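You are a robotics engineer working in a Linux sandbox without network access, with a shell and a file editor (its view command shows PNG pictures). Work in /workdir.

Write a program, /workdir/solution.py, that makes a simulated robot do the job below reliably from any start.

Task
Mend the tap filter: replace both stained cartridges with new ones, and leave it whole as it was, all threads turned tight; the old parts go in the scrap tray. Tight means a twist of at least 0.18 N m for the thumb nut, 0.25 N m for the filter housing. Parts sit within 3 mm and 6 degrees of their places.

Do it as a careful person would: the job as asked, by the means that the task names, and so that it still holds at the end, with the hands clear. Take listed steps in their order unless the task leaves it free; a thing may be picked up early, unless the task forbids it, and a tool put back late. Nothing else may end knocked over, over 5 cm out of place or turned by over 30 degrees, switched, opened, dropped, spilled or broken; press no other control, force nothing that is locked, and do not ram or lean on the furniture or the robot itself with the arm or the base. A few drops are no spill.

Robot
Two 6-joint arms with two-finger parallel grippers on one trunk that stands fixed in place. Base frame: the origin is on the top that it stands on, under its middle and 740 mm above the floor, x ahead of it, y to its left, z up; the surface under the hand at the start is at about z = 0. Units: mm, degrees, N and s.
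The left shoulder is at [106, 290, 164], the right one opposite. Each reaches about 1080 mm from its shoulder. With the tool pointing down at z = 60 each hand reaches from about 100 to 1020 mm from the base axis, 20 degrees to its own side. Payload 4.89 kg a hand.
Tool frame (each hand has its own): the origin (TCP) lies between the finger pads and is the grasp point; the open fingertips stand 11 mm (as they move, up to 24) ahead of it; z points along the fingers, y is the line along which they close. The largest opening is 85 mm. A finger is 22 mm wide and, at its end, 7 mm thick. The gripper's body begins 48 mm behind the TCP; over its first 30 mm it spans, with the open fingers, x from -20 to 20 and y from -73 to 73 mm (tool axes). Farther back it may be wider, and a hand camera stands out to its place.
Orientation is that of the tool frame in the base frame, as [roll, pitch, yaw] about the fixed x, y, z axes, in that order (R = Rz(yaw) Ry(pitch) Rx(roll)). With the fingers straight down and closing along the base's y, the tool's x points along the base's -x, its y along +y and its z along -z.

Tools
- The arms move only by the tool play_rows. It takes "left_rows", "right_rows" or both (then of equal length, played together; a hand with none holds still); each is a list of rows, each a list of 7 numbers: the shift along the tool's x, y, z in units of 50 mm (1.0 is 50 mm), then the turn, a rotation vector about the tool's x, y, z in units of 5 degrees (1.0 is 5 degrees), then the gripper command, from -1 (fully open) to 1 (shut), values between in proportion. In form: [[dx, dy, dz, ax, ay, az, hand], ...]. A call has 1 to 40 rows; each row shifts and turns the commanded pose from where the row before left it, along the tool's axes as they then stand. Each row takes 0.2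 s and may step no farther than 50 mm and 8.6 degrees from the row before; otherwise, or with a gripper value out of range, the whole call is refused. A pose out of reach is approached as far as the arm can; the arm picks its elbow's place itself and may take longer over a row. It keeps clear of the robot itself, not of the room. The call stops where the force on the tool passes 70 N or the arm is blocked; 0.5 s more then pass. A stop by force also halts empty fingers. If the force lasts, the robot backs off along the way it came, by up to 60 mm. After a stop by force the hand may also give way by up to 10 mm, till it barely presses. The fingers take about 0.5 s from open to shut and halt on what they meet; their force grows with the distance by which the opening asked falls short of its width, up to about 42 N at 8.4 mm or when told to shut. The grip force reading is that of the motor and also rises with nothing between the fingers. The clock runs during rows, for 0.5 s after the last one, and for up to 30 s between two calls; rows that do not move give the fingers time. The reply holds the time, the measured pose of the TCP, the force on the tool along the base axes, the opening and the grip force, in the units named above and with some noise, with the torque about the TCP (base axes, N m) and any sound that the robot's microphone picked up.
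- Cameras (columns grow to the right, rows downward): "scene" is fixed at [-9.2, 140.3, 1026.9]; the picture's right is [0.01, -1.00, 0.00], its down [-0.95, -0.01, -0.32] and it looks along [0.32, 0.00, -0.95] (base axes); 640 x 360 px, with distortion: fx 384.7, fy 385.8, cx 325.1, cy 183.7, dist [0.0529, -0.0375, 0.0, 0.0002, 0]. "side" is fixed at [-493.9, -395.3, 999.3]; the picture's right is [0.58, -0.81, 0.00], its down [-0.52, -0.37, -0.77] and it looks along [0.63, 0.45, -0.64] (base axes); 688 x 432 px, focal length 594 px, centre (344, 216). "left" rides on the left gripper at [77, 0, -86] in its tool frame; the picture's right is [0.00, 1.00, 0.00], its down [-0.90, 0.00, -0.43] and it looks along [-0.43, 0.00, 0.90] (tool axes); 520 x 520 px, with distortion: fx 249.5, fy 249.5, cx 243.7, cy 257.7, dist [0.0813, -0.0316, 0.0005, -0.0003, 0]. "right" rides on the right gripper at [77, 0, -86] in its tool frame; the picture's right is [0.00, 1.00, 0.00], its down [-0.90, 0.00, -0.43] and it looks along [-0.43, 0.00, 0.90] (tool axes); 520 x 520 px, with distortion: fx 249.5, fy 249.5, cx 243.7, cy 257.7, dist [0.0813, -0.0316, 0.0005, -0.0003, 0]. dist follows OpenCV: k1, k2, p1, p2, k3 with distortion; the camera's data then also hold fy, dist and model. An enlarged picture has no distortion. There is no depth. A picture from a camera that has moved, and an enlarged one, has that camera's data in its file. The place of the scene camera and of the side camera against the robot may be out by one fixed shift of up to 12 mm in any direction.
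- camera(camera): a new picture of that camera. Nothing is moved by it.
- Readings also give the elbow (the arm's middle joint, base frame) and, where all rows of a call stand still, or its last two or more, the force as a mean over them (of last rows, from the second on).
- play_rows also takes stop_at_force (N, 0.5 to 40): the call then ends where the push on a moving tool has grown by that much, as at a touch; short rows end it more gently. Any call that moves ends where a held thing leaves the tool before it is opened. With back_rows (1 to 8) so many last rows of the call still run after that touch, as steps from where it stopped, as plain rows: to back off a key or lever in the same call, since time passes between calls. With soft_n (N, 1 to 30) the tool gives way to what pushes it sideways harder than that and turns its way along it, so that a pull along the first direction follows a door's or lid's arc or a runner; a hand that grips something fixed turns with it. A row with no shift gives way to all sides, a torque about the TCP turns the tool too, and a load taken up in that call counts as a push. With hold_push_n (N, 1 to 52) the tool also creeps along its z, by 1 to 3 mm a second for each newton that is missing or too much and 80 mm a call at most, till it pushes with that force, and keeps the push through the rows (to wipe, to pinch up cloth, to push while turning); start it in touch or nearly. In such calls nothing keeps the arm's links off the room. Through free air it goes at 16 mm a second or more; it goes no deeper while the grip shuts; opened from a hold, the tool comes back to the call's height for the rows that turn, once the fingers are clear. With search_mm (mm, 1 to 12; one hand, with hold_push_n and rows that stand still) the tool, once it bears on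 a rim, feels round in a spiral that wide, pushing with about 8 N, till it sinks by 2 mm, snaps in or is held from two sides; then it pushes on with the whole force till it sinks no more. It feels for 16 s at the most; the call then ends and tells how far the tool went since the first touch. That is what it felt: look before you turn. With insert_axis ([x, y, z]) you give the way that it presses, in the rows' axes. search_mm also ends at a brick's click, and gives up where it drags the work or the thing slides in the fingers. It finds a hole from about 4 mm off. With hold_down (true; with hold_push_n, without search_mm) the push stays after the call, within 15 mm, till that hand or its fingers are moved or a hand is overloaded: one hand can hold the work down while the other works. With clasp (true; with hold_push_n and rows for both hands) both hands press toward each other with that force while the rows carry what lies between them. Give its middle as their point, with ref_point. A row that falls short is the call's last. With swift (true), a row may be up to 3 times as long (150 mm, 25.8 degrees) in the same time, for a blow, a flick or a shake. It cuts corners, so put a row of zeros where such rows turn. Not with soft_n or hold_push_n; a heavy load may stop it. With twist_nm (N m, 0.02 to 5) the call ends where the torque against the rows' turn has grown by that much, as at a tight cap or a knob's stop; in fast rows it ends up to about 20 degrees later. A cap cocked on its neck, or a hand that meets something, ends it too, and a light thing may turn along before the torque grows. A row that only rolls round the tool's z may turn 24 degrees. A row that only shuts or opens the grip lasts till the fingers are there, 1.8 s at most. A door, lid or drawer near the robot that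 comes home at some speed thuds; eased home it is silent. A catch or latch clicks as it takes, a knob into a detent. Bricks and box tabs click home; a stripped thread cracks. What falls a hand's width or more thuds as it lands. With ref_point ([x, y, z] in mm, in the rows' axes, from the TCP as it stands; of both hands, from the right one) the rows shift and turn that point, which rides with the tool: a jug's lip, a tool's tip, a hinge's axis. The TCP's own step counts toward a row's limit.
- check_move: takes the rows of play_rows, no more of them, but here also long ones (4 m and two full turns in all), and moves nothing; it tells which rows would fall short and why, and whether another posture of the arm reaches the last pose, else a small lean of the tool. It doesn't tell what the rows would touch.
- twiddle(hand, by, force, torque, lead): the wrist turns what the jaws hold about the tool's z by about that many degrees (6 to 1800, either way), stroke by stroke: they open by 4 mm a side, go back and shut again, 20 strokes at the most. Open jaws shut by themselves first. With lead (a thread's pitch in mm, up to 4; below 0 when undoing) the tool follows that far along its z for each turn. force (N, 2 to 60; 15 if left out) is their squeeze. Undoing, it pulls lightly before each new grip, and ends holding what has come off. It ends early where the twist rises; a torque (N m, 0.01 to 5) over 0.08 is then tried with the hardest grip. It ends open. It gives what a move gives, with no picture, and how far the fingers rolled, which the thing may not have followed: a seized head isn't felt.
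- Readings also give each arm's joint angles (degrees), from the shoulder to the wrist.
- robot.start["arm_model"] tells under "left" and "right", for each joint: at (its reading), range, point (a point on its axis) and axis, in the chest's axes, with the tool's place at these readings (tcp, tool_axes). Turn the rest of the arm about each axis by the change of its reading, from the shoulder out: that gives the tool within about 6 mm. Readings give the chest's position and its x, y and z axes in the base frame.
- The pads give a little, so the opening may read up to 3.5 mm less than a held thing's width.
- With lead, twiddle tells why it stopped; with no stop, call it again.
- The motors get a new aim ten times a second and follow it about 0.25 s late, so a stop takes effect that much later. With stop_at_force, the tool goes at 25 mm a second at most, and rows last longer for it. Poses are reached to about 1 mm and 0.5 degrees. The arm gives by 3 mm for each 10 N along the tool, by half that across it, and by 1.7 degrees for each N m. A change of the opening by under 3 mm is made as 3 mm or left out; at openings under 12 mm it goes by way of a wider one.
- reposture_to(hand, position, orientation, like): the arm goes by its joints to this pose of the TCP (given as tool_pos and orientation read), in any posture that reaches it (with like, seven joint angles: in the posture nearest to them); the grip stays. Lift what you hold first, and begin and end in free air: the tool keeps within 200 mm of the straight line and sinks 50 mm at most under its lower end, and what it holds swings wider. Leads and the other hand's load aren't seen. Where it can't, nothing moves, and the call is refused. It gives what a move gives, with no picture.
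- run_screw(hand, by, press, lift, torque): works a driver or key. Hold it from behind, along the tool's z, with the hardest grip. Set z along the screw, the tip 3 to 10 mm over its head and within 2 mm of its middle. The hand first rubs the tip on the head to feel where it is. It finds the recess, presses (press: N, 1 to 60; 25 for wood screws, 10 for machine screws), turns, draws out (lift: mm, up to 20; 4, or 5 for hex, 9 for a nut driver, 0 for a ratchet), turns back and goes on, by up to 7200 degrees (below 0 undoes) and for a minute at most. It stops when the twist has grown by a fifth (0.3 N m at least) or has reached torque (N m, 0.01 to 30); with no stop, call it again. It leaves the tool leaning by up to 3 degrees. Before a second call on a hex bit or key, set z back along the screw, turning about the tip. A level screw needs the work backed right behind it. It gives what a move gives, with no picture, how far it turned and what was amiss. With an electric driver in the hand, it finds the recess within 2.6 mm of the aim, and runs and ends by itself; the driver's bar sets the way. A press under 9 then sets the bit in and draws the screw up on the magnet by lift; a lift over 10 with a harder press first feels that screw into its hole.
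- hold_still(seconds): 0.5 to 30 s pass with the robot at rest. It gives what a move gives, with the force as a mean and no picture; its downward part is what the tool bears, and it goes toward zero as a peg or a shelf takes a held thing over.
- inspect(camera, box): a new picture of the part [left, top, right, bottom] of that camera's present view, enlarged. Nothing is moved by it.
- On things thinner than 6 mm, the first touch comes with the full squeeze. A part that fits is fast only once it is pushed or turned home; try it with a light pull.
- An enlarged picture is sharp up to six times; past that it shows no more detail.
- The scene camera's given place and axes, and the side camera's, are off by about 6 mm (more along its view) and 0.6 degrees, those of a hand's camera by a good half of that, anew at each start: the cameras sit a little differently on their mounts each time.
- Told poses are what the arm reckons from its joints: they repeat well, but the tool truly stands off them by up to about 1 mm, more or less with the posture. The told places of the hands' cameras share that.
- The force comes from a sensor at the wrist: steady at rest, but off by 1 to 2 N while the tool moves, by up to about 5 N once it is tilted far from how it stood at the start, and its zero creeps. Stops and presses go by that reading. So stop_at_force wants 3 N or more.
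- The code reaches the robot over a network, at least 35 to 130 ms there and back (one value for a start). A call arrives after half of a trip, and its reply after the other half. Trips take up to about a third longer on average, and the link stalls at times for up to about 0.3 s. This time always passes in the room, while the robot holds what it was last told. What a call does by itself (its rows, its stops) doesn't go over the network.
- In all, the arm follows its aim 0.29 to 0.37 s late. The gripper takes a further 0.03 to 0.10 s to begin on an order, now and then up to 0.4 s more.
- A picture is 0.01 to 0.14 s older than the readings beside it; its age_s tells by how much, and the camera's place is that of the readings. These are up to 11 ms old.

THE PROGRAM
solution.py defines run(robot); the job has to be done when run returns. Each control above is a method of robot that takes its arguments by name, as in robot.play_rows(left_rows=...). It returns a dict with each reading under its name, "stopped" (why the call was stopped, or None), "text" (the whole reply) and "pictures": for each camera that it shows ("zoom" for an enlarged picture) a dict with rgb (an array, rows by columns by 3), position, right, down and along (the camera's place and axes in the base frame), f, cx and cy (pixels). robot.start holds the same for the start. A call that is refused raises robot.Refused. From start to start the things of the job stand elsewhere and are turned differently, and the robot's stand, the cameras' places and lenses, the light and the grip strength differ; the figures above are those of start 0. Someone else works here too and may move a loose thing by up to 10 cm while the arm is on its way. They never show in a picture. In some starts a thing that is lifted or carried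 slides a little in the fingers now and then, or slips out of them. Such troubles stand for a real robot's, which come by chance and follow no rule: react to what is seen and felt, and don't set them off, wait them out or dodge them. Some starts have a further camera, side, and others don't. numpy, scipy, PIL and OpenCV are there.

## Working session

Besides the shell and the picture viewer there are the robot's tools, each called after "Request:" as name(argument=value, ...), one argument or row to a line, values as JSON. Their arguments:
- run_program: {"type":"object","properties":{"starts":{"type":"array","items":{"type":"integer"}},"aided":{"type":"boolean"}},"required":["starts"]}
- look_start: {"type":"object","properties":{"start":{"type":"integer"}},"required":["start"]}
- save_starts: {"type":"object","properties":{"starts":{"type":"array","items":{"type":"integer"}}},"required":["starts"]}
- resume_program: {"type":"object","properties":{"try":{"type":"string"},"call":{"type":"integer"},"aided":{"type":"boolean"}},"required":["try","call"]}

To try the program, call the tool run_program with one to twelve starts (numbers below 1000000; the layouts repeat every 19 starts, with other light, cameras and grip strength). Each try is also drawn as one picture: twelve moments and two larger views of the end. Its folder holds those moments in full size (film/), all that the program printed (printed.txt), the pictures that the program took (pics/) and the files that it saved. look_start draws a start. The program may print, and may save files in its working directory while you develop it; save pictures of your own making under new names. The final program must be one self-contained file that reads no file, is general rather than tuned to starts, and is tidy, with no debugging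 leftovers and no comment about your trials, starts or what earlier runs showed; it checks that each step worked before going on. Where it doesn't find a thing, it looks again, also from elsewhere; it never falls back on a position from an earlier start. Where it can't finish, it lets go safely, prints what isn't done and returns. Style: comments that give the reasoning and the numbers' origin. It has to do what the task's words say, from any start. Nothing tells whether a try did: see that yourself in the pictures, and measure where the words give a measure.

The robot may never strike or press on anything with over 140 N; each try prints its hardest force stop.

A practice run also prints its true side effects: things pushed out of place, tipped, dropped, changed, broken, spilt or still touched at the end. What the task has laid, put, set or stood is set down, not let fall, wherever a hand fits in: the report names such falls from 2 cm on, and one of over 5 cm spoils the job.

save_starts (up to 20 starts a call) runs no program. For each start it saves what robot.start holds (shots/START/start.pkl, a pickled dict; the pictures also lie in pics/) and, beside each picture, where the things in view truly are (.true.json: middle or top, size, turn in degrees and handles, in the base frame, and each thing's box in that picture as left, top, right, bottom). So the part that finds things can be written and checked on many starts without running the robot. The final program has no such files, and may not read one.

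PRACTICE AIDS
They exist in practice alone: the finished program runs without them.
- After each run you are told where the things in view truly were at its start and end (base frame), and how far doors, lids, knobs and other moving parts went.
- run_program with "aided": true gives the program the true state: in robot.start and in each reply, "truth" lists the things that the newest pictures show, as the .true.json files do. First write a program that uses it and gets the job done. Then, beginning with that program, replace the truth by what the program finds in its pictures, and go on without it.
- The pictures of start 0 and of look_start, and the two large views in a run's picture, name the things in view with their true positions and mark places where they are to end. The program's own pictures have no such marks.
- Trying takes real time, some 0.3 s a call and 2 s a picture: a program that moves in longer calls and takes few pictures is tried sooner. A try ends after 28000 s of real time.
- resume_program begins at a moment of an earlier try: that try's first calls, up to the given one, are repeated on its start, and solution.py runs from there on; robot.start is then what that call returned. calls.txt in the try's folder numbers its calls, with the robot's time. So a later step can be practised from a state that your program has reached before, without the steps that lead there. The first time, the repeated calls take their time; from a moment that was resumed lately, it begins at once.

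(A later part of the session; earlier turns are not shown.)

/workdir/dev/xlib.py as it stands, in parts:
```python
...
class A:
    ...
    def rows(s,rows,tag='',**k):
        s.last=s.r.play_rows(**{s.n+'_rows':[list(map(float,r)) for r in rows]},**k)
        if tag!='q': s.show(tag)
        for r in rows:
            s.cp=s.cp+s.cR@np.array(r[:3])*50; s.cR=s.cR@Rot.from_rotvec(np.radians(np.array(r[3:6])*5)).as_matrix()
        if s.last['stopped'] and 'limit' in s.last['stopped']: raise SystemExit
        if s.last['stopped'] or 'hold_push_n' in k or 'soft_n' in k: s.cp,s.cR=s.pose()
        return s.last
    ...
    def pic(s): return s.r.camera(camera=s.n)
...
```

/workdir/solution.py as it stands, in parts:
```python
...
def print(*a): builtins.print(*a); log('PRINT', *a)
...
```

```bash
cd /workdir && cat src/d_bench.py
```

```text
# ---------------------------------------------------------------------------
# The bench: where things are, how to get there, and looking for them
# ---------------------------------------------------------------------------

HIGH_Z = 400.0  # a hand at this height is above everything, the leaflet too


class Part:
    """A piece of the filter and what is known of it."""

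    def __init__(self, kind, foot, seat=None):
        self.kind, self.shape, self.thread = kind, SHAPES[kind], THREADS.get(kind)
        self.foot = foot  # where it was last known to stand
        self.seat = seat  # its foot in the whole filter
        self.turns = self.thread.turns if self.thread else 0.0  # by which it is screwed on
        self.lost = seat is None

    def __str__(self):
        return self.kind + (" cartridge" if self.kind in CARTRIDGES else "")

    @property
    def rest(self):
        """Its foot on the filter, as far as it is screwed on now."""
        lead = (self.thread.turns - self.turns) * self.thread.pitch if self.thread else 0.0
        return self.seat + UP * lead


class Obstacles:
    """What one arm has to keep off: points on the things, and balls for the robot."""

    def __init__(self, hand, points, balls, floor):
        self.hand, self.tree, self.balls, self.floor = hand, cKDTree(points), balls, floor

    def room(self, poses, loaded=False):
        """The narrowest gap over these poses, in margins: under 1 is too narrow.

        The margin is 3 mm for a fingertip and grows to 13 mm for the thick links.
        """
        least = np.inf
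        for pose in poses:
            balls = self.hand.balls(pose)
            if balls is None or abs(self.hand.roll(pose)) > ROLL_LIMIT + 5.0:
                return -np.inf
            if loaded:  # thick balls round its underside, as it may slide down
                rim = circle(self.hand.hold.foot(pose), self.hand.load.shape.radius - 6.0, 8)
                balls = np.vstack([balls, np.column_stack([rim, np.full(8, 12.0)])])
            centres, radii = balls[:, :3], balls[:, 3]
            reach = np.minimum.reduce([
                self.tree.query(centres, distance_upper_bound=120.0)[0],
                (cdist(centres, self.balls[:, :3]) - self.balls[:, 3]).min(1),
                np.where(radii > 15.0, centres[:, 2] - self.floor, np.inf)])
            least = min(least, ((reach - radii) / (2.25 + 0.15 * radii)).min())
            if least < 0.0:
                break
        return least


class Bench:
    """The robot and its map of the table."""

    def __init__(self, robot):
        self.robot = robot
        self.worker, self.helper = Hand(robot, "right"), Hand(robot, "left")
        self.fixed = [Camera(robot, name) for name in ("scene", "side")
                      if name in robot.start["pictures"]]
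        # Where the rod's axis meets the table; until it is seen, the middle of the room
        # between the arms.
        self.axis = np.array([220.0, 0.0, 0.0])
        self.plate = self.tray = self.leaflet = None  # places: (x, y, yaw)
        self.table = None                             # points known to lie well on the table
        self.parts = []

    @property
    def z(self):
        return self.axis[2]

    def other(self, hand):
        return self.helper if hand is self.worker else self.worker

    def on_rod(self, foot):
        return apart(foot, self.axis) < 10.0

    def floor(self, xy):
        """The foot of a part that stands at xy."""
        if self.tray is not None and inside(xy, self.tray, TRAY_HALF):
            return at(xy, self.z + TRAY_FLOOR)
        return at(xy, self.z + PLATE_TOP * inside(xy, self.plate, PLATE_HALF))

    # Obstacles and ways round them.

    def things(self, without=None, rod=True):
        """Points on all that stands on the table, but for one part and, if asked, the rod."""
        clouds = [drum(self.axis, BASE_RADIUS, THREADS["housing"].foot)]
        if rod:
            clouds += [drum(self.axis, 28.0, SEAT_Z), drum(self.axis, 22.0, STUD_TOP_Z + 3.0)]
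        clouds += [drum(part.foot, part.shape.radius, part.shape.height) for part in self.parts
                   if part is not without and not part.lost and (rod or not self.on_rod(part.foot))]
        if self.plate is not None:
            ends = placed([(x * (FITTING_REACH - 12.0), 0, 0) for x in (-1, 1)], self.plate, self.z)
            clouds += [drum(end, 15.0, FITTING_TOP) for end in ends]
        if self.tray is not None:
            rim = placed(TRAY_CORNERS[:4], self.tray, self.z)
            wall = np.linspace(rim, np.roll(rim, 1, 0), 30).reshape(-1, 3)
            clouds += [wall - UP * down for down in np.arange(0.0, TRAY_HEIGHT, 6.0)]
        if self.leaflet is not None:  # drawn 10 mm larger: that is how well it is known
            outward = np.sign(LEAFLET_CORNERS - [148.0, 0.0, 0.0])
            edges = placed(LEAFLET_CORNERS + 10.0 * outward, self.leaflet, self.z)
            lines = np.linspace(edges[0::2], edges[1::2], 45)
            clouds.append(np.linspace(lines[:, :2], lines[:, 1:], 32).reshape(-1, 3))
        return np.vstack(clouds)

    def obstacles(self, hand, without=None, rod=True):
        robot = np.vstack([MAST, self.other(hand).body()])
        return Obstacles(hand, self.things(without, rod), robot, self.z)

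    def travel(self, hand, goal, then=None):
        """Go up, across and down to goal by the shortest clear way, if there is one
        and the arm can go on from there to then. True if it went."""
        start, obstacles = hand.aim, self.obstacles(hand, hand.load)
        aside = heading(bearing(goal.p - start.p) + 90.0)
        ways = sorted(((up, bend) for up in (0, 40, 90, 140, 220, 320)
                       for bend in (0, -80, 80, -160, 160)), key=lambda w: w[0] + 0.6 * abs(w[1]))
        refusals = 0
        for wanted in (2.0, 1.0):
            for up, bend in ways:
                z = max(start.p[2], goal.p[2]) + up
                a, b = start.at_height(z), goal.at_height(z)
                middle = a.toward(b, 0.5)
                across = [a, middle._replace(p=middle.p + bend * aside), b] if bend else [a, b]
                poses = [pose for u, v in zip(across, across[1:]) for pose in steps(u, v, 15, 15)]
                ends = obstacles.room([a, b], bool(hand.load))
                if obstacles.room(poses, bool(hand.load)) < np.clip(0.9 * ends, 1.0, wanted):
                    continue
                if hand.can_follow([*across, goal, then or goal]):
                    hand.move(*across, goal)
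                    return True
                refusals += 1
                if refusals == 4:
                    return False
        return False

    def stations(self, hand, part, foot, holds, rise):
        """The (hold, pose) with which the hand can come down by rise on a part at foot.

        First come those with an earlier hold, with more room and with less to turn.
        """
        obstacles = self.obstacles(hand, part, rod=not self.on_rod(foot))
        options = []
        for rank, hold in enumerate(holds):
            for yaw in hand.aim.yaw + np.arange(0.0, 360.0, 10.0):
                low = hand.pose(*hold.pose(foot, yaw))
                room = obstacles.room([low] + steps(low, low.raised(rise), 25.0, 90.0))
                if room >= 1.0 and abs(hand.roll(low)) < ROLL_LIMIT - 5.0:
                    cost = 2.0 * rank - min(room, 3.0) + abs(low.yaw - hand.aim.yaw) / 200.0
                    options.append((cost, hold, low))
        return [option[1:] for option in sorted(options, key=lambda option: option[0])]

    def go_over(self, hand, part, foot, holds, rise):
        """Bring the hand rise above a part at foot. Gives the hold chosen, or None."""
        options = self.stations(hand, part, foot, holds, rise)
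        while options:
            hold, low = options[0]
            if self.travel(hand, low.raised(rise), then=low):
                return hold
            options = [(h, pose) for h, pose in options
                       if h is not hold or abs(pose.yaw - low.yaw) > 15.0]
        return None

    def roll_range(self, hand):
        """The yaws between which the upright hand can roll where it stands on the filter."""
        obstacles, aim = self.obstacles(hand, rod=False), hand.aim
        ends = []
        for limit in (-ROLL_LIMIT, ROLL_LIMIT):
            clear = [aim]
            for pose in steps(aim, aim._replace(yaw=aim.yaw - hand.roll(aim) + limit), 1.0, 15.0):
                if obstacles.room([pose, pose.raised(-10.0)]) < 1.0:
                    break
                clear.append(pose)
            while len(clear) > 1 and not hand.can_follow([clear[-1]]):
                clear.pop()
            ends.append(clear[-1].yaw)
        if ends[1] - ends[0] < 60.0:
            raise Trouble("there is no room to turn the hand")
        return ends

    def park(self, hand):
        """Take a hand out of the way. Walls are not on the map, so it stays above where
        it started, or draws back from there toward its own shoulder as far as needed."""
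        work = [self.axis, (200.0, -170.0), (200.0, 170.0)]  # the filter; between the arms
        home = hand.home.at_height(HIGH_Z)
        drawn_in = hand.pose(at(hand.base, HIGH_Z) + [290.0, -20.0 * hand.side, 0.0], home.yaw)
        for pose in (home.toward(drawn_in, share) for share in np.linspace(0.0, 1.0, 6)):
            elbow, *wrist, _ = hand.joints(pose)
            links = [*wrist, (elbow + wrist[0]) / 2]
            # 240 mm: the other wrist reaches 160 mm off its tool's axis, this one is 62 thick
            if min(apart(link, point) for link in links for point in work) > 240.0:
                break
        if np.linalg.norm(hand.aim.p - pose.p) > 5.0 and not self.travel(hand, pose):
            raise Trouble(f"the {hand.name} hand cannot get out of the way")

    def free_spots(self, part):
        """Places to set a part down: near the filter, with room for a hand all round."""
        spots, points = self.table, self.things(part)
        tall = points[points[:, 2] > self.z + 60.0]
        # The open fingers need 45 mm beside a low thing, the knuckles 85 beside a tall one.
        slack = [cKDTree(cloud[:, :2]).query(spots[:, :2])[0] - part.shape.radius - room
                 for cloud, room in ((points, 85.0 if part.shape.height > 60.0 else 45.0),
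                                     (tall, 85.0), (MAST, 130.0))]
        # A shoulder sweeps 210 mm round its base.
        slack += [np.linalg.norm((spots - hand.base)[:, :2], axis=1) - 290.0
                  for hand in (self.worker, self.helper)]
        cost = np.linalg.norm(spots - self.axis, axis=1) - 6.0 * np.minimum(slack, 0.0).sum(0)
        for _ in range(6):
            best = spots[cost.argmin()]
            yield best
            cost[np.linalg.norm(spots - best, axis=1) < 40.0] = np.inf

    # Looking.

    def look(self, camera):
        table = np.array([circle(self.axis, radius, 60) for radius in range(95, 260, 15)])
        return camera.wide(table, np.vstack([MAST, self.worker.body(), self.helper.body()]))

    def views(self, near):
        """(camera, view) from one place after another: first with no move, then with the
        working hand above near, above the room between the arms, and out of the way."""
        hand = self.worker
        for camera in [hand.camera] + self.fixed:
            yield camera, self.look(camera)
        self.park(self.helper)
        lookouts = [] if near is None else [at(near, 260.0), at(near, HIGH_Z)]
        lookouts += [np.array([260.0, y, HIGH_Z]) for y in (0.0, 180.0, -180.0)]
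        for point in lookouts:
            for roll in sorted((-120.0, 0.0, 120.0), key=lambda r: abs(r - hand.roll(hand.aim))):
                pose = Pose(point, hand.neutral_yaw(point) + roll, 0.0)
                if self.obstacles(hand).room([pose]) > 2.0 and self.travel(hand, pose):
                    yield hand.camera, self.look(hand.camera)
        self.park(hand)
        for camera in self.fixed + [hand.camera, self.helper.camera]:
            yield camera, self.look(camera)

    def find(self, part):
        """Look for a part until a camera has measured it, on the rod or anywhere else."""
        for camera, view in self.views(part.foot):
            if part.seat is not None:
                seen = camera.measure(part.kind, part.rest, reach=6)
                if seen is not None and apart(seen, self.axis) < (3.0 if camera.hand else 6.0):
                    part.foot, part.lost = part.rest, False
                    return
            known = self.things(part)
            view.hide(np.column_stack([known, np.full(len(known), 3.0)]))
            for top in blobs(view, part.kind, self.z + part.shape.height, part.shape.radius)[:3]:
                seen = camera.measure(part.kind, self.floor(top))
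                if seen is not None:
                    part.foot, part.lost = seen, False
                    return
        raise Trouble(f"the {part} is nowhere to be seen")

    def find_tray(self):
        for _, view in self.views(self.axis if self.tray is None else self.tray):
            place = see_tray(view, self.z)
            if place is not None:
                self.tray = place
                return
        raise Trouble("the scrap tray is nowhere to be seen")

    def refresh(self):
        """Find anew whatever the scene camera shows to be gone from its place."""
        view = self.look(self.fixed[0])
        tray = see_tray(view, self.z)
        if tray is not None and apart(tray, self.tray) > 20.0:
            self.find_tray()
        for part in self.parts:
            top = part.foot + UP * part.shape.height
            if not self.on_rod(top) and view.sample(circle(top, 35.0)[None], view.shown).all():
                patches = blobs(view, part.kind, top[2], part.shape.radius)
                if all(apart(patch, top) > 20.0 for patch in patches):
                    self.find(part)
```

```bash
cd /workdir && cat src/e_job.py; cat dev/trace.py dev/common.py
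```

```text
# ---------------------------------------------------------------------------
# The job
# ---------------------------------------------------------------------------

TOUCH = 4.0    # the force reading is off by up to 2 N while the tool moves
LEEWAY = 14.0  # the fingers open this much wider than a part to pass it
TILT = 30.0    # with this lean the palm passes beside the stud
ATTEMPTS = 6


class Mender(Bench):
    """The steps of the job. Each raises Trouble unless it is seen or felt to have worked."""

    def __init__(self, robot):
        super().__init__(robot)
        self.to_do = ["open the filter", "take the stained cartridges out",
                      "stack the cartridges", "tighten the nut", "tighten the housing",
                      "see the old cartridges lie in the tray"]

    # Getting to know the bench.

    def survey(self):
        """Find the filter, the leaflet, the tray and the free table; choose the hand."""
        for hand in (self.worker, self.helper):
            self.park(hand)
        camera, overview, housing = self.find_filter()
        self.leaflet = see_leaflet([overview], self.axis)
        self.park(self.helper)
        self.park(self.worker)
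        if self.ease(self.helper, housing) > self.ease(self.worker, housing):
            self.worker, self.helper = self.helper, self.worker

        rough = self.axis
        views = self.measure_filter(housing)
        if not camera.hand:  # the cap's true place shows how far that camera is out
            camera.mount[:3] += (self.axis - rough) @ overview.axes
            overview.remount(camera.mount)
        views.append(overview)
        self.leaflet = see_leaflet(views, self.axis)

        # The brass fittings, of the nut's colour, show which way the plate lies.
        rays = np.array([circle(self.axis + UP * 25.0, r, 180) for r in (48.0, 53.0, 58.0)])
        brass = sum(coloured("nut", view.sample(rays)).sum(0) for view in views)
        double_angle = np.angle(brass @ np.exp(2j * np.radians(np.arange(0, 360, 2))), deg=True)
        self.plate = np.array([*self.axis[:2], double_angle / 2])
        self.find_tray()

        # The table is what has its very grey, and all that lies between things on it.
        grid = plan_grid(self.z)[::4, ::4]
        plan = cv2.blur(overview.sample(grid), (3, 3))
        grey = (np.ptp(plan, axis=-1) < 0.1 * plan.max(-1)) & (plan.max(-1) > 0.6)
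        standing = np.vstack([self.things(), self.worker.base, self.helper.base])
        between = Delaunay(standing[:, :2]).find_simplex(grid[..., :2]) >= 0
        top = np.uint8(between | (grey & (overview.sample(grid, overview.shown) > 0.99)))
        self.table = grid[cv2.erode(top, np.ones((9, 9), np.uint8)) > 0]
        return housing

    def find_filter(self):
        """The camera and view that show the housing's blue cap, and the housing."""
        shape, height = SHAPES["housing"], THREADS["housing"].foot
        scene = self.fixed[0]
        for camera, view in chain([(scene, self.look(scene))], self.views(None)):
            for top in blobs(view, "housing", self.z + height + shape.height, shape.radius)[:3]:
                foot = camera.measure("housing", top - UP * shape.height)
                if foot is not None:
                    self.axis = foot - UP * height
                    self.parts.append(Part("housing", foot, foot))
                    return camera, view, self.parts[-1]
        raise Trouble("the filter is nowhere to be seen")

    def ease(self, hand, housing):
        """How well a hand can work at the filter: with how many yaws it fits there, and
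        how near that is to the middle of its reach."""
        fits = self.stations(hand, housing, housing.foot, self.holds(housing), 100.0)
        return len(fits) - abs(apart(hand.base, self.axis) - 560.0) / 40.0

    def measure_filter(self, housing):
        """Get the table's height by touch, and the rod's axis and the hand camera's mount
        from views of the cap all round. Gives the wide views taken on the way."""
        hand, height = self.worker, housing.thread.foot
        if not self.go_over(hand, housing, housing.foot, self.holds(housing), 70.0):
            raise Trouble("the hand cannot get to the filter")
        foot = hand.camera.measure("housing", housing.foot, reach=36)
        if foot is None:
            raise Trouble("the hand's camera does not show the housing")

        hand.opening = 0.0
        on_cap = hand.aim._replace(p=foot + UP * (housing.shape.height + tip_reach(0.0)))
        hand.move(on_cap.at_height(hand.aim.p[2]), on_cap.raised(15.0))
        if not hand.feel(on_cap.raised(-25.0), TOUCH, 8.0):
            raise Trouble("the fingers did not meet the housing's cap")
        foot[2] += hand.position[2] - on_cap.p[2]

        hand.move(hand.aim.raised(22.0))
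        hand.opening = 85.0
        low, high = self.roll_range(hand)
        zooms, views = [], []
        for rise, shares in ((0.0, (0.09, 0.36, 0.64, 0.91)), (100.0, (0.86, 0.5, 0.14))):
            hand.move(hand.aim.raised(rise))
            for share in shares:
                hand.spin(low + share * (high - low))
                hand.move(hand.aim)
                if rise or not zooms:
                    views.append(self.look(hand.camera))
                zooms.append(hand.camera.zoom("housing", foot, 16.0))
        housing.foot = housing.seat = hand.camera.calibrate(zooms, foot)
        self.axis = housing.foot - UP * height
        for view in views:
            view.remount(hand.camera.mount)
        return views[1:]

    def top_cartridge(self, level):
        """Look at the cartridge that lies on top of the stack, to tell its kind."""
        hand, foot = self.worker, self.axis + UP * (SEAT_Z + level * CARTRIDGE.height)
        hand.opening = CARTRIDGE.width + LEEWAY
        some = Part("new", foot, foot)
        for _ in range(3):
            if self.go_over(hand, some, foot, self.holds(some), self.z + CLEAR_Z - foot[2]):
                view = hand.camera.zoom("new", foot, 10.0)
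                kind = max(CARTRIDGES, key=lambda kind: face_share(view, kind, foot))
                if hand.camera.measure(kind, foot, reach=3) is not None:
                    return Part(kind, foot, foot)
                hand.spin(max(self.roll_range(hand), key=lambda yaw: abs(yaw - hand.aim.yaw)) / 2
                          + hand.aim.yaw / 2)
        raise Trouble(f"cartridge {level + 1} of the stack cannot be made out")

    # Taking and putting down.

    def holds(self, part, anywhere=False):
        """The holds that suit a part's seat, or any place on the table; the best first."""
        shape = part.shape
        upright, tilted = (Hold.on(shape, tilt, shape.tips) for tilt in (0.0, TILT))
        if anywhere:
            return [upright, tilted, Hold.on(shape, 50.0, shape.tips)]
        if part.thread:
            return [upright]
        # An upright palm has to stay 1.5 mm over the stud. That leaves little of the
        # lowest cartridge between the fingers, so it is better taken with a lean.
        tips = self.z + STUD_TOP_Z + 1.5 - PALM - tip_reach(shape.width) - part.seat[2]
        return [upright, tilted] if tips < shape.tips else [tilted, Hold.on(shape, 0.0, tips)]

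    def take(self, hand, part, holds):
        """Grip a part and, if it is on the filter, get it off. False if out of reach."""
        self.park(self.other(hand))
        shape, mounted = part.shape, self.on_rod(part.foot)
        hand.opening = shape.width + LEEWAY
        beside = shape.height - shape.tips  # how far the fingers come down beside it
        rise = beside + 35.0
        if mounted:
            rise = max(rise, self.z + CLEAR_Z - part.foot[2] - shape.tips)
        for _ in range(3):
            hold = self.go_over(hand, part, part.foot, holds, rise)
            if hold is None:
                return False
            seen = hand.camera.measure(part.kind, part.foot, reach=3 if mounted else 16)
            if seen is None:
                raise Trouble("it is not where it was last seen")
            miss = apart(seen, part.foot)
            if not mounted:
                part.foot = seen
            if miss < 4.0:
                break

        low = hold.pose(part.foot, hand.aim.yaw)
        hand.move(low.raised(rise), low.raised(beside + 8.0))
        if hand.feel(low, TOUCH + 1.0):
            raise Trouble("the fingers met something on their way down")
        if not mounted:  # a last look, from close by: it may have been moved meanwhile
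            seen = hand.camera.measure(part.kind, part.foot, reach=3, held=True)
            if seen is None:
                raise Trouble("it is not between the fingers")
            part.foot = seen
            hand.move(hold.pose(seen, hand.aim.yaw))
        self.shut_on(hand, part)
        if mounted and part.thread:
            self.unscrew(hand, part)
        hand.load, hand.hold = part, hold
        if mounted and hand.feel(hold.pose(self.axis + UP * CLEAR_Z, hand.aim.yaw), 3 * TOUCH):
            raise Trouble("it catches on the rod")
        return True

    def shut_on(self, hand, part):
        hand.grip(0.0)
        if not hand.holds(part):
            raise Trouble(f"the fingers shut to {hand.width:.1f} mm, which is not its width")

    def release(self, hand, part, rise):
        """Let go of a part that is borne, rise, and see that it stands where it was put."""
        hand.load = None
        hand.grip(part.shape.width + LEEWAY)
        hand.move(hand.aim.raised(rise))
        mounted = self.on_rod(part.foot)
        seen = hand.camera.measure(part.kind, part.foot, [UP] if mounted else LEVEL, reach=6)
        if seen is None or abs(seen[2] - part.foot[2]) > 2.0:
            raise Trouble("it does not sit where it was put")
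        if not mounted:
            part.foot = seen

    def set_down(self, hand, foot):
        """Lower the load to foot until it is borne. The way is felt from 14 mm up, as far
        as a part can slide in the fingers."""
        low = hand.hold.pose(foot, hand.aim.yaw)
        hand.move(low.raised(14.0))
        if not hand.feel(low.raised(-6.0), TOUCH, 10.0):
            raise Trouble("nothing bears it where it was to stand")
        hand.load.foot = foot
        self.release(hand, hand.load, 55.0)

    def set_aside(self, hand):
        for spot in self.free_spots(hand.load):
            if self.go_over(hand, hand.load, spot, [hand.hold], 30.0):
                self.set_down(hand, spot)
                return
        raise Trouble("there is no free place for it")

    def in_tray(self, part):
        return inside(part.foot, self.tray, TRAY_HALF - 15.0)

    def lay_in_tray(self, hand):
        """Set the load down in the emptier half of the tray. False if out of reach."""
        part = hand.load
        for _ in range(4):
            others = [other.foot for other in self.parts if other is not part]
            spots = placed([(x, 0.0, TRAY_FLOOR) for x in (-30.0, 30.0, -45.0, 45.0)],
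                           self.tray, self.z)
            spots = [spot for spot in spots if all(apart(spot, foot) > 46.0 for foot in others)]
            spot = next((s for s in spots if self.go_over(hand, part, s, [hand.hold], 70.0)), None)
            if spot is None:
                return False
            before = self.tray
            self.find_tray()
            if apart(self.tray, before) < 5.0 and abs(wrap(2 * (self.tray[2] - before[2]))) < 10.0:
                if apart(hand.hold.foot(hand.aim), spot) < 1.0:
                    self.set_down(hand, spot)
                    return True
        raise Trouble("the tray does not stay where it was seen")

    def lower_on_rod(self, hand, part):
        """Bring the load down over the rod until it rests on the stack or on its thread."""
        over = self.axis + UP * CLEAR_Z
        if not self.go_over(hand, part, part.rest, [hand.hold], over[2] - part.rest[2]):
            raise Trouble("there is no way to the filter")

        # It may have slid in the fingers, along them or across them.
        expected = hand.position + hand.axes @ hand.hold.offset
        ways = [UP] if part.kind == "housing" else [UP, heading(hand.aim.yaw)]
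        seen = hand.camera.measure(part.kind, expected, ways, reach=9, held=True)
        if seen is None or (part.thread and apart(seen, expected) > 2.0):
            raise Trouble("it sits askew in the fingers")
        if np.linalg.norm(seen - expected) > 2.0:
            hand.hold = hand.hold._replace(offset=(seen - hand.position) @ hand.axes)

        low = hand.hold.pose(part.rest, hand.aim.yaw)
        hand.move(hand.hold.pose(self.axis + UP * (STUD_TOP_Z + 8.0), hand.aim.yaw))
        touched = (hand.feel(low.raised(7.0), TOUCH + 2.0)
                   or hand.feel(low.raised(-5.0), TOUCH, 6.0))
        proud = hand.position[2] - low.p[2]
        if not touched or abs(proud) > 3.0:
            raise Trouble(f"it came to rest {proud:.1f} mm off its height on the filter")
        part.foot = part.rest

    # Threads. Both are right-handed: a rising yaw undoes them. The wrist turns them in
    # strokes as long as it has room for, and follows their pitch.

    def regrip(self, hand, part, yaw):
        hand.grip(part.shape.width + 10.0)
        hand.spin(yaw)
        self.shut_on(hand, part)

    def unscrew(self, hand, part):
        """Undo a gripped part until it comes away under a light pull."""
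        low, high = self.roll_range(hand)
        spare = 0.0
        while spare < 4.0:
            turns = (high - hand.aim.yaw) / 360.0
            hand.spin(high, part.thread.pitch * turns)
            spare += max(turns - part.turns, 0.0)
            part.turns = max(part.turns - turns, 0.0)
            if spare > 0.1:
                start = hand.aim
                if not hand.feel(start.raised(5.0), 7.0, 6.0):
                    return
                hand.move(start)
            self.regrip(hand, part, low)
        raise Trouble("it does not come off its thread")

    def screw(self, hand, part):
        """Run a part that rests on its thread down, and tighten it."""
        thread, hold = part.thread, self.holds(part)[0]
        low, high = self.roll_range(hand)
        hand.load = None
        # Fast strokes end 0.4 turns short of the seat, which is a hard stop.
        while part.turns < thread.turns - 0.41:
            if part.turns or hand.aim.yaw < low + 1.0:
                self.regrip(hand, part, high)
            turns = min((hand.aim.yaw - low) / 360.0, thread.turns - 0.4 - part.turns)
            if hand.spin(hand.aim.yaw - 360.0 * turns, -thread.pitch * turns, twist_nm=0.6):
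                raise Trouble("it binds on its thread")
            part.turns += turns

        # A light squeeze finds the seat gently.
        middle = (low + high) / 2
        hand.grip(part.shape.width + 10.0)
        hand.spin(middle)
        hand.move(hold.pose(part.rest, middle))
        hand.reply = self.robot.twiddle(hand=hand.name, by=720, force=30, lead=thread.pitch,
                                        torque=0.2)
        hand.resync()
        if "twist" not in (hand.reply["stopped"] or ""):
            raise Trouble("it turns on without getting tight")
        part.turns, part.foot = thread.turns, part.seat

        # The twist is then measured against that of the open hand. The arm gives by 1.7
        # degrees for each N m, so a step of 0.3 degrees adds 0.18 N m at most.
        hand.move(hold.pose(part.seat, hand.aim.yaw))
        free = hand.twist()
        self.shut_on(hand, part)
        for _ in range(30):
            hand.spin(hand.aim.yaw - 0.3)
            twist = hand.twist() - free
            if twist >= thread.twist:
                print(f"The {part} is tightened to {twist:.2f} N m.")
                return
        raise Trouble("it does not get tight")

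    # Whole steps, which can be begun anew from wherever the part is found.

    def remove(self, part):
        """Take a part that is to be used again off the filter."""
        if self.on_rod(part.foot):
            if not self.take(self.worker, part, self.holds(part)):
                raise Trouble("the hand cannot get at it")
            self.set_aside(self.worker)

    def discard(self, part):
        for hand in (self.worker, self.helper):
            if self.take(hand, part, self.holds(part, anywhere=not self.on_rod(part.foot))):
                if self.lay_in_tray(hand):
                    return
                self.set_aside(hand)
        raise Trouble("neither hand can bring it to the tray")

    def fit(self, part):
        """Put a part in its place on the filter."""
        hand = self.worker
        hand.opening = part.shape.width + LEEWAY
        holds = [hold for hold in self.holds(part)
                 if self.stations(hand, part, part.seat, [hold], 100.0)]
        if not self.take(hand, part, holds[:1] if part.seat[2] < self.z + 60.0 else holds):
            for passer in (self.worker, self.helper):
                if self.take(passer, part, self.holds(part, anywhere=True)):
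                    self.set_aside(passer)
                    break
            if not self.take(hand, part, holds):
                raise Trouble("neither hand can get at it")
        self.lower_on_rod(hand, part)
        if part.thread:
            self.screw(hand, part)
        tips = part.seat[2] + part.shape.tips
        self.release(hand, part, max(self.z + CLEAR_Z - tips, 55.0))

    def let_go(self):
        """Leave both hands empty and in free air; what they still hold is set down."""
        for hand in (self.worker, self.helper):
            part = hand.load
            if part:
                part.foot = hand.hold.foot(hand.aim)
            if not (part and hand.holds(part)):
                hand.load = None
                hand.grip(min(max(hand.opening, hand.width + 10.0), 85.0))
            clear = self.z + CLEAR_Z + 25.0 + (part.shape.tips if hand.load else 20.0)
            if hand.aim.p[2] < clear:
                hand.feel(hand.aim.at_height(clear), 5 * TOUCH)
            if hand.load:
                self.set_aside(hand)

    def persist(self, step, part):
        """Do a step; after trouble, clear the hands, find the part and begin it again."""
        for attempt in range(ATTEMPTS):
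            try:
                if attempt:
                    self.let_go()
                    part.lost = True
                    self.find(part)
                else:
                    self.refresh()
                step(part)
                return
            except Trouble as trouble:
                print(f"Trouble with the {part}: {trouble}")
        raise Trouble(f"gave up on the {part}")

    def mend(self):
        housing = self.survey()
        spares = []
        for _ in range(2):  # nothing is opened before the new cartridges are in sight
            spares.append(Part("new", self.axis))
            self.find(spares[-1])
            self.parts.append(spares[-1])

        self.persist(self.remove, housing)
        seat = self.axis + UP * THREADS["nut"].foot
        nut = Part("nut", seat, seat)
        self.parts.append(nut)
        self.persist(self.remove, nut)
        self.to_do.pop(0)

        stack, scrap = [], []
        for level in reversed(range(LEVELS)):
            part = self.top_cartridge(level)
            self.parts.append(part)
            if part.kind == "stained":
                self.persist(self.discard, part)
                scrap.append(part)
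                part = spares.pop()
                part.seat = scrap[-1].seat
            else:
                self.persist(self.remove, part)
            stack.insert(0, part)
            if not spares:
                break
        self.to_do.pop(0)

        for parts in (stack, [nut], [housing]):
            for part in parts:
                self.persist(self.fit, part)
            self.to_do.pop(0)

        self.park(self.worker)
        self.refresh()
        for part in scrap:
            if not self.in_tray(part):
                self.persist(self.discard, part)
        self.to_do.pop(0)


def run(robot):
    mender = Mender(robot)
    try:
        mender.mend()
        print("The filter is mended, and the old cartridges lie in the tray.")
    except (Trouble, robot.Refused) as trouble:
        print(f"Stopped: {trouble}. Not done: {'; '.join(mender.to_do)}.")
    try:
        mender.let_go()
    except (Trouble, robot.Refused) as trouble:
        print(f"The hands could not be cleared: {trouble}.")


# ---- development tracing (not part of the final program) ----
import builtins, functools, pickle, time, traceback
_f = open('out.txt', 'w'); _S = dict(t=0.0, d=0, truth=[]); _FITS = []
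np.set_printoptions(precision=1, suppress=True, linewidth=200)
def log(*a): builtins.print(f"{_S['t']:7.1f}", ' ' * _S['d'], *a, file=_f, flush=True)
def print(*a): builtins.print(*a); log('PRINT', *a)
def _s(x):
    if isinstance(x, Pose): return f"({x.p} y{x.yaw:.0f} t{x.tilt:.0f})"
    if isinstance(x, Hold): return f"hold{x.tilt:.0f}"
    if isinstance(x, (Hand, Camera)): return x.name
    if isinstance(x, (list, tuple)): return '[' + ','.join(_s(y) for y in x[:3]) + ']'
    if isinstance(x, float): return f"{x:.2f}"
    if isinstance(x, (Bench, View)): return ''
    return str(x).replace('\n', '')[:60]
def _trace(cls, name, enter=False):
    fn = getattr(cls, name)
    @functools.wraps(fn)
    def w(*a, **k):
        head = name + ' ' + ' '.join(_s(x) for x in a[:4])
        if enter: log(head)
        _S['d'] += 1
        try: r = fn(*a, **k)
        finally: _S['d'] -= 1
        if not enter: log(head, '->', _s(r), _S.pop('q', ''), a[0].position if name == 'feel' else '')
        return r
    setattr(cls, name, w)
for n in ('remove discard fit take set_aside lay_in_tray lower_on_rod unscrew screw let_go find stand_up').split():
    if hasattr(Mender, n): _trace(Mender, n, True)
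for n in 'travel roll_range ease'.split(): _trace(Mender, n)
for n in 'measure calibrate'.split(): _trace(Camera, n)
for n in 'feel twist'.split(): _trace(Hand, n)
_fit = fit_rims
def fit_rims(view, kind, foot, ways, reach, held=False):
    r = _fit(view, kind, foot, ways, reach, held)
    _S['q'] = f"d={r[0]-foot} q={r[1]:.2f} face={face_share(view, kind, r[0]):.2f} ways={len(ways)} held={held} call={_S.get('n')}"
    return r
_st = see_tray
def see_tray(*a):
    r = _st(*a); log('tray', r); return r
_sl = see_leaflet
def see_leaflet(*a):
    r = _sl(*a); log('leaflet', r); return r
class _Robot:
    def __init__(s, r): s.r = r; s.start = r.start; s.Refused = r.Refused
    def __getattr__(s, n):
        def call(**k):
            rep = getattr(s.r, n)(**k); _S['t'] = rep.get('time', _S['t']); _S['n'] = _S.get('n', 0) + 1
            if rep.get('truth'): _S['truth'] = rep['truth']
            st = rep.get('stopped')
            if st and 'as was asked' not in st: log('STOP', n, st)
            for l in rep['text'].split('\n'):
                if l.startswith('heard'): log('HEARD', l)
            if n == 'check_move' and 'every row' not in rep['text']: log('CHECK', rep['text'][:150].replace('\n', ' '))
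            return rep
        return call
_run = run
def run(robot):
    try: _run(_Robot(robot))
    except Exception: log(traceback.format_exc()); raise
    log('END cpu', time.process_time())
import pickle,json,glob,numpy as np
def truth(s):
    seen={}
    for f in glob.glob(f'/workdir/shots/{s}/pics/*.true.json'):
        for o in json.load(open(f))['things']:
            k=json.dumps({a:b for a,b in o.items() if a!='box'})
            seen[k]=o
    return list(seen.values())
def start(s): return pickle.load(open(f'/workdir/shots/{s}/start.pkl','rb'))
import cv2
def logs(pat='/workdir/runs/00[89]_*'):
    for d in sorted(glob.glob(pat)):
        yield d.split('start')[-1], pickle.load(open(d+'/log.pkl','rb'))
def mont(ims,cols,h,name='/workdir/dev/m1.png',tags=None):
    out=[]
    for k,i in enumerate(ims):
        if i.ndim==2: i=np.dstack([i]*3)
        i=np.ascontiguousarray(np.clip(i,0,255).astype(np.uint8)[:,:,::-1]); f=h/max(i.shape[:2])
        i=cv2.resize(i,None,fx=f,fy=f,interpolation=cv2.INTER_AREA if f<1 else cv2.INTER_CUBIC)
        if tags: cv2.putText(i,str(tags[k]),(3,12),0,0.4,(0,255,255),1)
        out.append(i)
    H=max(i.shape[0] for i in out); W=max(i.shape[1] for i in out)
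    out=[np.pad(i,((0,H-i.shape[0]),(0,W-i.shape[1]),(0,0))) for i in out]
    while len(out)%cols: out.append(out[0]*0)
    cv2.imwrite(name,np.vstack([np.hstack(out[i:i+cols]) for i in range(0,len(out),cols)]))
def pic(run,n):
    f=glob.glob(f'/workdir/runs/{run}/pics/{n:03d}_*.png')[0]; d=json.load(open(f[:-3]+'json'))
    d={k:(np.array(v) if isinstance(v,list) else v) for k,v in d.items()}; d['rgb']=cv2.imread(f)[:,:,::-1].copy(); d['name']=f.split('_')[-1][:-4]; return d
def pics(run,name): return sorted(int(f.split('/')[-1].split('_')[0]) for f in glob.glob(f'/workdir/runs/{run}/pics/*_{name}.png'))
```

```bash
cd /workdir && ls runs | tail -8; ls runs/012_start0; grep -n twiddle runs/012_start0/calls.txt; n=$(grep -n twiddle runs/012_start0/calls.txt | head -1 | cut -d: -f1); sed -n "$((n-8)),$((n+14))p" runs/012_start0/calls.txt | cut -c1-220; grep -n -A45 " screw" runs/012_start0/out.txt | cut -c1-200 | head -60
```

```text
009_start5
009_start7
009_start8
009_start9
012_start0
012_start13
012_start15
012_start3
calls.txt
film
film.png
out.txt
pics
printed.txt
solution.py
403:403 602.0 s twiddle
395 558.4 s play_rows
396 559.7 s play_rows
397 563.9 s play_rows
398 565.3 s play_rows
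399 568.4 s play_rows
400 569.8 s play_rows
401 571.6 s play_rows
402 573.5 s play_rows
403 602.0 s twiddle
404 604.0 s play_rows
405 605.1 s hold_still
406 606.1 s hold_still
407 607.2 s hold_still
408 608.9 s play_rows
409 610.1 s play_rows
410 611.1 s hold_still
411 612.2 s hold_still
412 613.3 s hold_still
413 614.4 s play_rows
414 615.5 s hold_still
415 616.5 s hold_still
416 617.6 s hold_still
417 618.8 s play_rows
258:  502.5   screw  right nut
259-  502.5    roll_range  right -> [73.85,403.85]  
260-  602.0    STOP twiddle the twist at the wrist rose to the torque asked for
261-  607.2    twist right -> -0.01  
262-  613.3    twist right -> 0.20  
263-  617.6    twist right -> 0.16  
264-  621.9    twist right -> 0.24  
265-  626.2    twist right -> 0.27  
266-  630.6    twist right -> 0.14  
267-  635.0    twist right -> 0.17  
268-  639.3    twist right -> 0.24  
269-  643.6    twist right -> 0.26  
270-  647.9    twist right -> 0.15  
271-  652.3    twist right -> 0.07  
272-  656.6    twist right -> 0.14  
273-  661.0    twist right -> 0.17  
274-  665.3    twist right -> 0.20  
275-  670.6    twist right -> 0.15  
276-  675.1    twist right -> 0.13  
277-  679.4    twist right -> 0.11  
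278-  683.7    twist right -> 0.12  
279-  688.1    twist right -> 0.12  
280-  692.4    twist right -> 0.08  
281-  696.9    twist right -> 0.08  
282-  702.4    twist right -> 0.04  
283-  706.8    twist right -> 0.04  
284-  711.1    twist right -> 0.05  
285-  715.4    twist right -> 0.11  
286-  719.8    twist right -> 0.11  
287-  724.1    twist right -> -0.01  
288-  728.4    twist right -> 0.03  
289-  732.7    twist right -> 0.09  
290-  737.0    twist right -> -0.01  
291-  741.4    twist right -> 0.06  
292-  741.4  PRINT Trouble with the nut: it does not get tight
293-  741.4  let_go 
294-  745.7   feel right ([218.9 102.4 197.4] y179 t0) 20.00 -> False  [218.7 102.2 196.9]
295-  746.9  find  nut
296-  746.9   measure right nut [218.9 102.4 117.4] -> [218.6 102.4 117.4] d=[-0.4  0.1  0. ] q=0.90 face=1.00 ways=2 held=False call=533 
297-  746.9  fit  nut
298-  746.9   take  right nut [hold0]
299-  749.4    travel  right ([218.9 102.4 190.8] y179 t0) -> True  
300-  749.4    measure right nut [218.9 102.4 117.4] -> [218.6 102.2 117.4] d=[-0.3 -0.1  0. ] q=0.92 face=1.00 ways=2 held=False call=536 
301-  753.0    feel right ([218.9 102.4 145.6] y179 t0) 5.00 -> False  [219.2 102.4 145.9]
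302-  755.0    unscrew  right nut
303-  755.0     roll_range  right -> [73.85,403.85]  
```

```bash
cd /workdir && cat dev/e0.py | head -80; wc -l dev/xlib.py; ls dev
```

```text
def sweep(a,step,n,lim=9):
    out=[]
    for i in range(n):
        r=a.rows([[0,0,0,0,0,step/5,a.g]],tag='q')
        out.append((r['right_joint angles'][6],r['right_wrist_torque'][2]))
        if 'sound' in r['text'] or 'heard' in r['text']: a.show('snd')
        if abs(out[-1][1])>lim: break
    print('sweep',out)
def undo(a,pitch):
    for i in range(12):
        a.g=1; a.rows([[0]*6+[1]]*2,tag='q')
        a.rows([[0,0,-pitch*320/360/14/50,0,0,-320/14/5,1]]*14,tag='q')
        r=a.rows([[0,0,-1.5/50,0,0,0,1]]+[[0]*6+[1]]*3,tag='pull')
        if r['right_mean force'][2]>-2: break
        a.rows([[0,0,1.5/50,0,0,0,1]],tag='q')
        a.g=G(r['right_grip_width']+10)
        a.rows([[0]*6+[a.g]]*2+[[0,0,0,0,0,320/14/5,a.g]]*14,tag='q')
52 dev/xlib.py
collect.py
common.py
e0.py
e1.py
m1.png
m2.png
mont.py
mounts.pkl
sol.py
t1.py
t10.py
t11.py
t12.py
t13.py
t14.py
t2.py
t3.py
t4.py
t5.py
t6.py
t7.py
t8.py
t9.py
trace.py
xlib.py
```

```bash
cd /workdir && cat dev/xlib.py; sed -n 303,330p runs/012_start0/out.txt | cut -c1-220; ls runs; grep -h sweep runs/00*/printed.txt | cut -c1-700 | head -12
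```

```text
import numpy as np, cv2, pickle
from scipy.spatial.transform import Rotation as Rot
def RR(az,tilt=0):
    a,t=np.radians([az,tilt]); h=np.array([np.cos(a),np.sin(a),0]); up=np.array([0,0,1.])
    x=np.cos(t)*h+np.sin(t)*up; z=np.sin(t)*h-np.cos(t)*up
    return np.column_stack([x,np.cross(z,x),z])
def G(w): return float(np.clip(1-2*w/85,-1,1))
class A:
    def __init__(s,robot,n,g=None):
        s.r=robot; s.n=n; s.last=robot.start
        if n+'_tool_pos' not in s.last: s.last=robot.hold_still(seconds=0.5)
        s.g=G(s.last[n+'_grip_width']) if g is None else g; s.cp,s.cR=s.pose()
    def pose(s): return np.array(s.last[s.n+'_tool_pos']), Rot.from_euler('xyz',s.last[s.n+'_orientation'],degrees=True).as_matrix()
    def show(s,tag=''):
        l=s.last;n=s.n
        extra=[x[:90] for x in l['text'].split('\n') if not x.startswith(('left_','right_','chest','time','left joints','right joints'))]
        print(tag,'t',l['time'],l[n+'_tool_pos'],l[n+'_orientation'],'F',l.get(n+'_mean force',l[n+'_force']),'T',l[n+'_wrist_torque'],'w',l[n+'_grip_width'],l[n+'_finger_force'],'j7',l[n+'_joint angles'][6],extra or '')
    def rows(s,rows,tag='',**k):
        s.last=s.r.play_rows(**{s.n+'_rows':[list(map(float,r)) for r in rows]},**k)
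        if tag!='q': s.show(tag)
        for r in rows:
            s.cp=s.cp+s.cR@np.array(r[:3])*50; s.cR=s.cR@Rot.from_rotvec(np.radians(np.array(r[3:6])*5)).as_matrix()
        if s.last['stopped'] and 'limit' in s.last['stopped']: raise SystemExit
        if s.last['stopped'] or 'hold_push_n' in k or 'soft_n' in k: s.cp,s.cR=s.pose()
        return s.last
    def move(s,p,R=None,step=40,tag='',**k):
        p0,R0=s.cp,s.cR; R=R0 if R is None else R; p=np.array(p,float)
        w=Rot.from_matrix(R0.T@R).as_rotvec()
        n=int(max(1,np.ceil(np.linalg.norm(p-p0)/step),np.ceil(np.degrees(np.linalg.norm(w))/8)))
        rows=[]
        for i in range(n):
            Ri=R0@Rot.from_rotvec(w*i/n).as_matrix()
            rows.append([*(Ri.T@(p-p0)/n/50),*(np.degrees(w)/n/5),s.g])
        if 'stop_at_force' not in k: rows+=[[0]*6+[s.g]]*2; n+=2
        for i in range(0,n,40): s.rows(rows[i:i+40],tag=tag+str(np.round(p,1)),**k)
        return s.last
    def roll(s,deg,dz=0,step=23,still=0,**k):
        n=int(np.ceil(abs(deg)/step))
        return s.rows([[0,0,dz/n/50,0,0,deg/n/5,s.g]]*n+[[0]*6+[s.g]]*still,tag=f'roll{deg}',**k)
    def grip(s,w,n=1,**k):
        s.g=G(w); return s.rows([[0]*6+[s.g]]*n,tag=f'grip{w}',**k)
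    def tw(s,**k):
        s.last=s.r.twiddle(hand=s.n,**k); s.show('tw'+str(k)); s.cp,s.cR=s.pose(); s.g=G(s.last[s.n+'_grip_width']) if s.last[s.n+'_finger_force']<5 else 1; return s.last
    def pic(s): return s.r.camera(camera=s.n)
    def zoom(s,p,half=60):
        P,R=s.pose(); q=R.T@(np.array(p)-P)-[77,0,-86]
        d=q@[-0.43,0,0.903]; u=243.7+249.5*q[1]/d; v=257.7+249.5*(q@[-0.903,0,-0.43])/d
        return s.r.inspect(camera=s.n,box=[int(u-half),int(v-half),int(u+half),int(v+half)])
def T(r,name): return [o for o in r['truth'] if o['name']==name]
def PT(r,*names):
    for o in r['truth']:
        if any(n in o['name'] for n in names): print('    ',o['name'],o.get('centre'),o.get('yaw'),o.get('tilt'))
  755.0     roll_range  right -> [73.85,403.85]  
  811.9     STOP play_rows stopped in row 16 (right hand): the held thing left the tool; the commanded pose is now the measured one
  811.9  PRINT Trouble with the nut: stopped in row 16 (right hand): the held thing left the tool; the commanded pose is now the measured one
  811.9  let_go 
  815.6   feel right ([219.2 102.3 197.4] y374 t0) 20.00 -> False  [219.2 101.9 197.3]
  816.8  find  nut
  816.8   measure right nut [218.9 102.4 122.8] -> [220.7 102.9 122.8] d=[1.7 0.5 0. ] q=0.48 face=1.00 ways=2 held=False call=567 
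  816.8  fit  nut
  816.8   take  right nut [hold0]
  820.1    travel  right ([218.9 102.4 196.2] y374 t0) -> True  
  820.1    measure right nut [218.9 102.4 122.8] -> [220.8 102.9 122.8] d=[1.9 0.5 0. ] q=0.50 face=1.00 ways=2 held=False call=570 
  823.7    feel right ([218.9 102.4 151. ] y374 t0) 5.00 -> False  [219.3 102.1 151.5]
  825.1    unscrew  right nut
  825.1     roll_range  right -> [73.85,403.85]  
  846.4     STOP play_rows stopped in row 9 (right hand): the held thing left the tool; the commanded pose is now the measured one
  846.4  PRINT Trouble with the nut: stopped in row 9 (right hand): the held thing left the tool; the commanded pose is now the measured one
  846.4  let_go 
  850.2   feel right ([219.4 101.8 197.4] y212 t0) 20.00 -> False  [219.3 101.5 198.1]
  851.3  find  nut
  851.3   measure right nut [218.9 102.4 124. ] -> [216.4 100.8 124. ] d=[-2.5 -1.5  0. ] q=0.51 face=1.00 ways=2 held=False call=589 
  851.3  fit  nut
  851.3   take  right nut [hold0]
  853.8    travel  right ([218.9 102.4 197.4] y212 t0) -> True  
  853.8    measure right nut [218.9 102.4 124. ] -> [216.3 101.  124. ] d=[-2.7 -1.3  0. ] q=0.50 face=1.00 ways=2 held=False call=592 
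  857.4    feel right ([218.9 102.4 152.2] y212 t0) 5.00 -> False  [219.5 102.6 153. ]
  859.5    unscrew  right nut
  859.5     roll_range  right -> [73.85,403.85]  
  863.0     STOP play_rows stopped in row 10 (right hand): the held thing left the tool; the commanded pose is now the measured one
002_start0
003_start0
004_start0
005_start0
006_start0
007_start0
008_start1
009_start10
009_start12
009_start14
009_start17
009_start2
009_start4
009_start5
009_start7
009_start8
009_start9
012_start0
012_start13
012_start15
012_start3
sweep [(158.4, -0.03), (157.9, 0.05), (157.4, -0.05), (156.9, 0.04), (156.4, -0.04), (155.9, -0.03)]
sweep [(152.8, 0.02), (149.7, -0.04), (146.9, -0.04), (143.8, -0.04), (141.1, -0.04), (137.9, 0.01), (134.9, -0.04), (131.8, -0.05)]
sweep [(133.2, 0.04), (134.7, 0.04), (136.1, 0.05), (137.6, 0.04), (139.1, 0.02), (140.6, 0.01), (142.1, 0.04), (143.5, 0.02), (145.1, 0.04), (146.6, -0.04), (148.1, -0.02), (149.7, 0.0), (151.3, -0.04), (152.8, 0.03), (154.3, 0.01), (155.8, 0.03), (157.4, -0.05), (158.8, 0.01), (160.0, 0.2), (161.4, -0.08), (162.3, 0.42)]
sweep [(158.7, -0.22), (158.3, -0.17), (157.5, -0.15), (157.1, -0.21), (156.8, -0.15), (156.2, -0.09)]
sweep [(153.2, -0.08), (150.1, -0.07), (147.0, -0.06), (143.9, -0.07), (140.9, -0.05), (138.0, -0.08), (135.1, -0.07), (132.1, -0.07)]
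sweep [(133.2, 0.08), (134.6, 0.08), (136.2, 0.07), (137.7, 0.07), (139.1, 0.06), (140.7, 0.09), (142.2, 0.1), (143.5, 0.09), (145.1, 0.1), (146.6, 0.12), (148.0, 0.13), (149.5, 0.03), (151.3, 0.09), (152.7, 0.07), (154.3, -0.04), (155.6, 0.18), (157.0, 0.11), (158.3, 0.16), (159.9, 0.22), (161.5, 0.14), (162.7, 0.18), (164.4, 0.27), (165.6, 0.25), (167.1, 0.33)]
sweep [(20.6, 0.46), (21.4, 0.65), (22.5, 0.63), (23.6, 0.63), (24.6, 0.58), (25.7, 0.58), (26.6, 0.55), (27.8, 0.53), (28.5, 0.53), (29.8, 0.43), (30.6, 0.43), (31.8, 0.45)]
sweep [(36.9, 0.34), (42.4, 0.15), (46.8, 0.42), (51.3, 0.68), (56.6, 0.57), (61.9, 0.45), (67.0, 0.32), (72.2, 0.16), (76.7, 0.39), (81.3, 0.68), (86.8, 0.57), (91.6, 0.46), (96.8, 0.35), (102.2, 0.23), (107.1, 0.4), (111.4, 0.7), (116.8, 0.52), (121.5, 0.47), (127.1, 0.25), (132.3, 0.19), (136.9, 0.39), (141.3, 0.7)]
sweep [(67.8, 0.23), (67.9, 0.41), (68.2, 0.64), (68.5, 0.65), (68.9, 0.8), (69.4, 0.93), (69.9, 0.94), (70.5, 0.82), (70.9, 0.79), (71.9, 0.62), (72.2, 0.42), (72.5, 0.67), (73.2, 0.74), (73.6, 0.67), (74.0, 0.75), (74.4, 0.92)]
sweep [(76.4, 0.81), (78.7, 0.75), (80.9, 0.53), (83.1, 0.48), (84.6, 0.59), (85.6, 1.21), (87.2, 1.52), (89.5, 1.32), (91.9, 1.15), (93.9, 1.05), (96.4, 0.96), (98.5, 0.86), (100.5, 0.76), (102.5, 0.69), (105.0, 0.5), (106.5, 0.69), (107.8, 1.17), (109.4, 1.44), (111.8, 1.33), (113.9, 1.16)]
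```

```bash
cd /workdir && cat > dev/e2.py <<'EOF'
def state(a,tag):
    r=a.pic(); o=[o for o in r['truth'] if 'nut' in o['name']]
    l=a.last
    print(tag,'t',l['time'],'j7',l['right_joint angles'][6],'T',l['right_wrist_torque'][2],r['right_wrist_torque'][2],'Fz',l['right_force'][2],'w',l['right_grip_width'],[(x.get('yaw'),x.get('centre',x.get('top'))[2]) for x in o],(l['stopped'] or '')[:170])
def run(robot):
    a=A(robot,'right'); state(a,'begin'); print([o for o in a.pic()['truth'] if 'nut' in o['name']])
    a.rows([[0,0,0,0,0,-20/5,a.g]]*6,tag='q')
    a.g=1; a.rows([[0]*6+[1]]*2,tag='q'); state(a,'shut')
    def roll(deg,speed,**k):
        n=int(np.ceil(abs(deg)/(0.2*speed)))
        for i in range(0,n,40):
            r=a.rows([[0,0,1.25*deg/360/n/50,0,0,deg/n/5,a.g]]*min(40,n-i),tag='q',**k)
            if r['stopped']: return True
    for i in range(8):
        s=roll(32,4,twist_nm=0.15); state(a,'fwd')
        if s: break
    for i in range(3): a.last=robot.hold_still(seconds=1); state(a,'rest')
    for target in (0.1,0.2,0.3,0.45):
        for i in range(14):
            roll(-0.4,2); state(a,'  back')
        a.last=robot.hold_still(seconds=1)
        roll(16,1,twist_nm=target); state(a,f'tight {target}')
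        for i in range(2): a.last=robot.hold_still(seconds=1); state(a,'rest')
    for i in range(14):
        roll(-0.4,2); state(a,'  back')
EOF
cat dev/xlib.py dev/e2.py > solution.py
```

```text
(no output)
```

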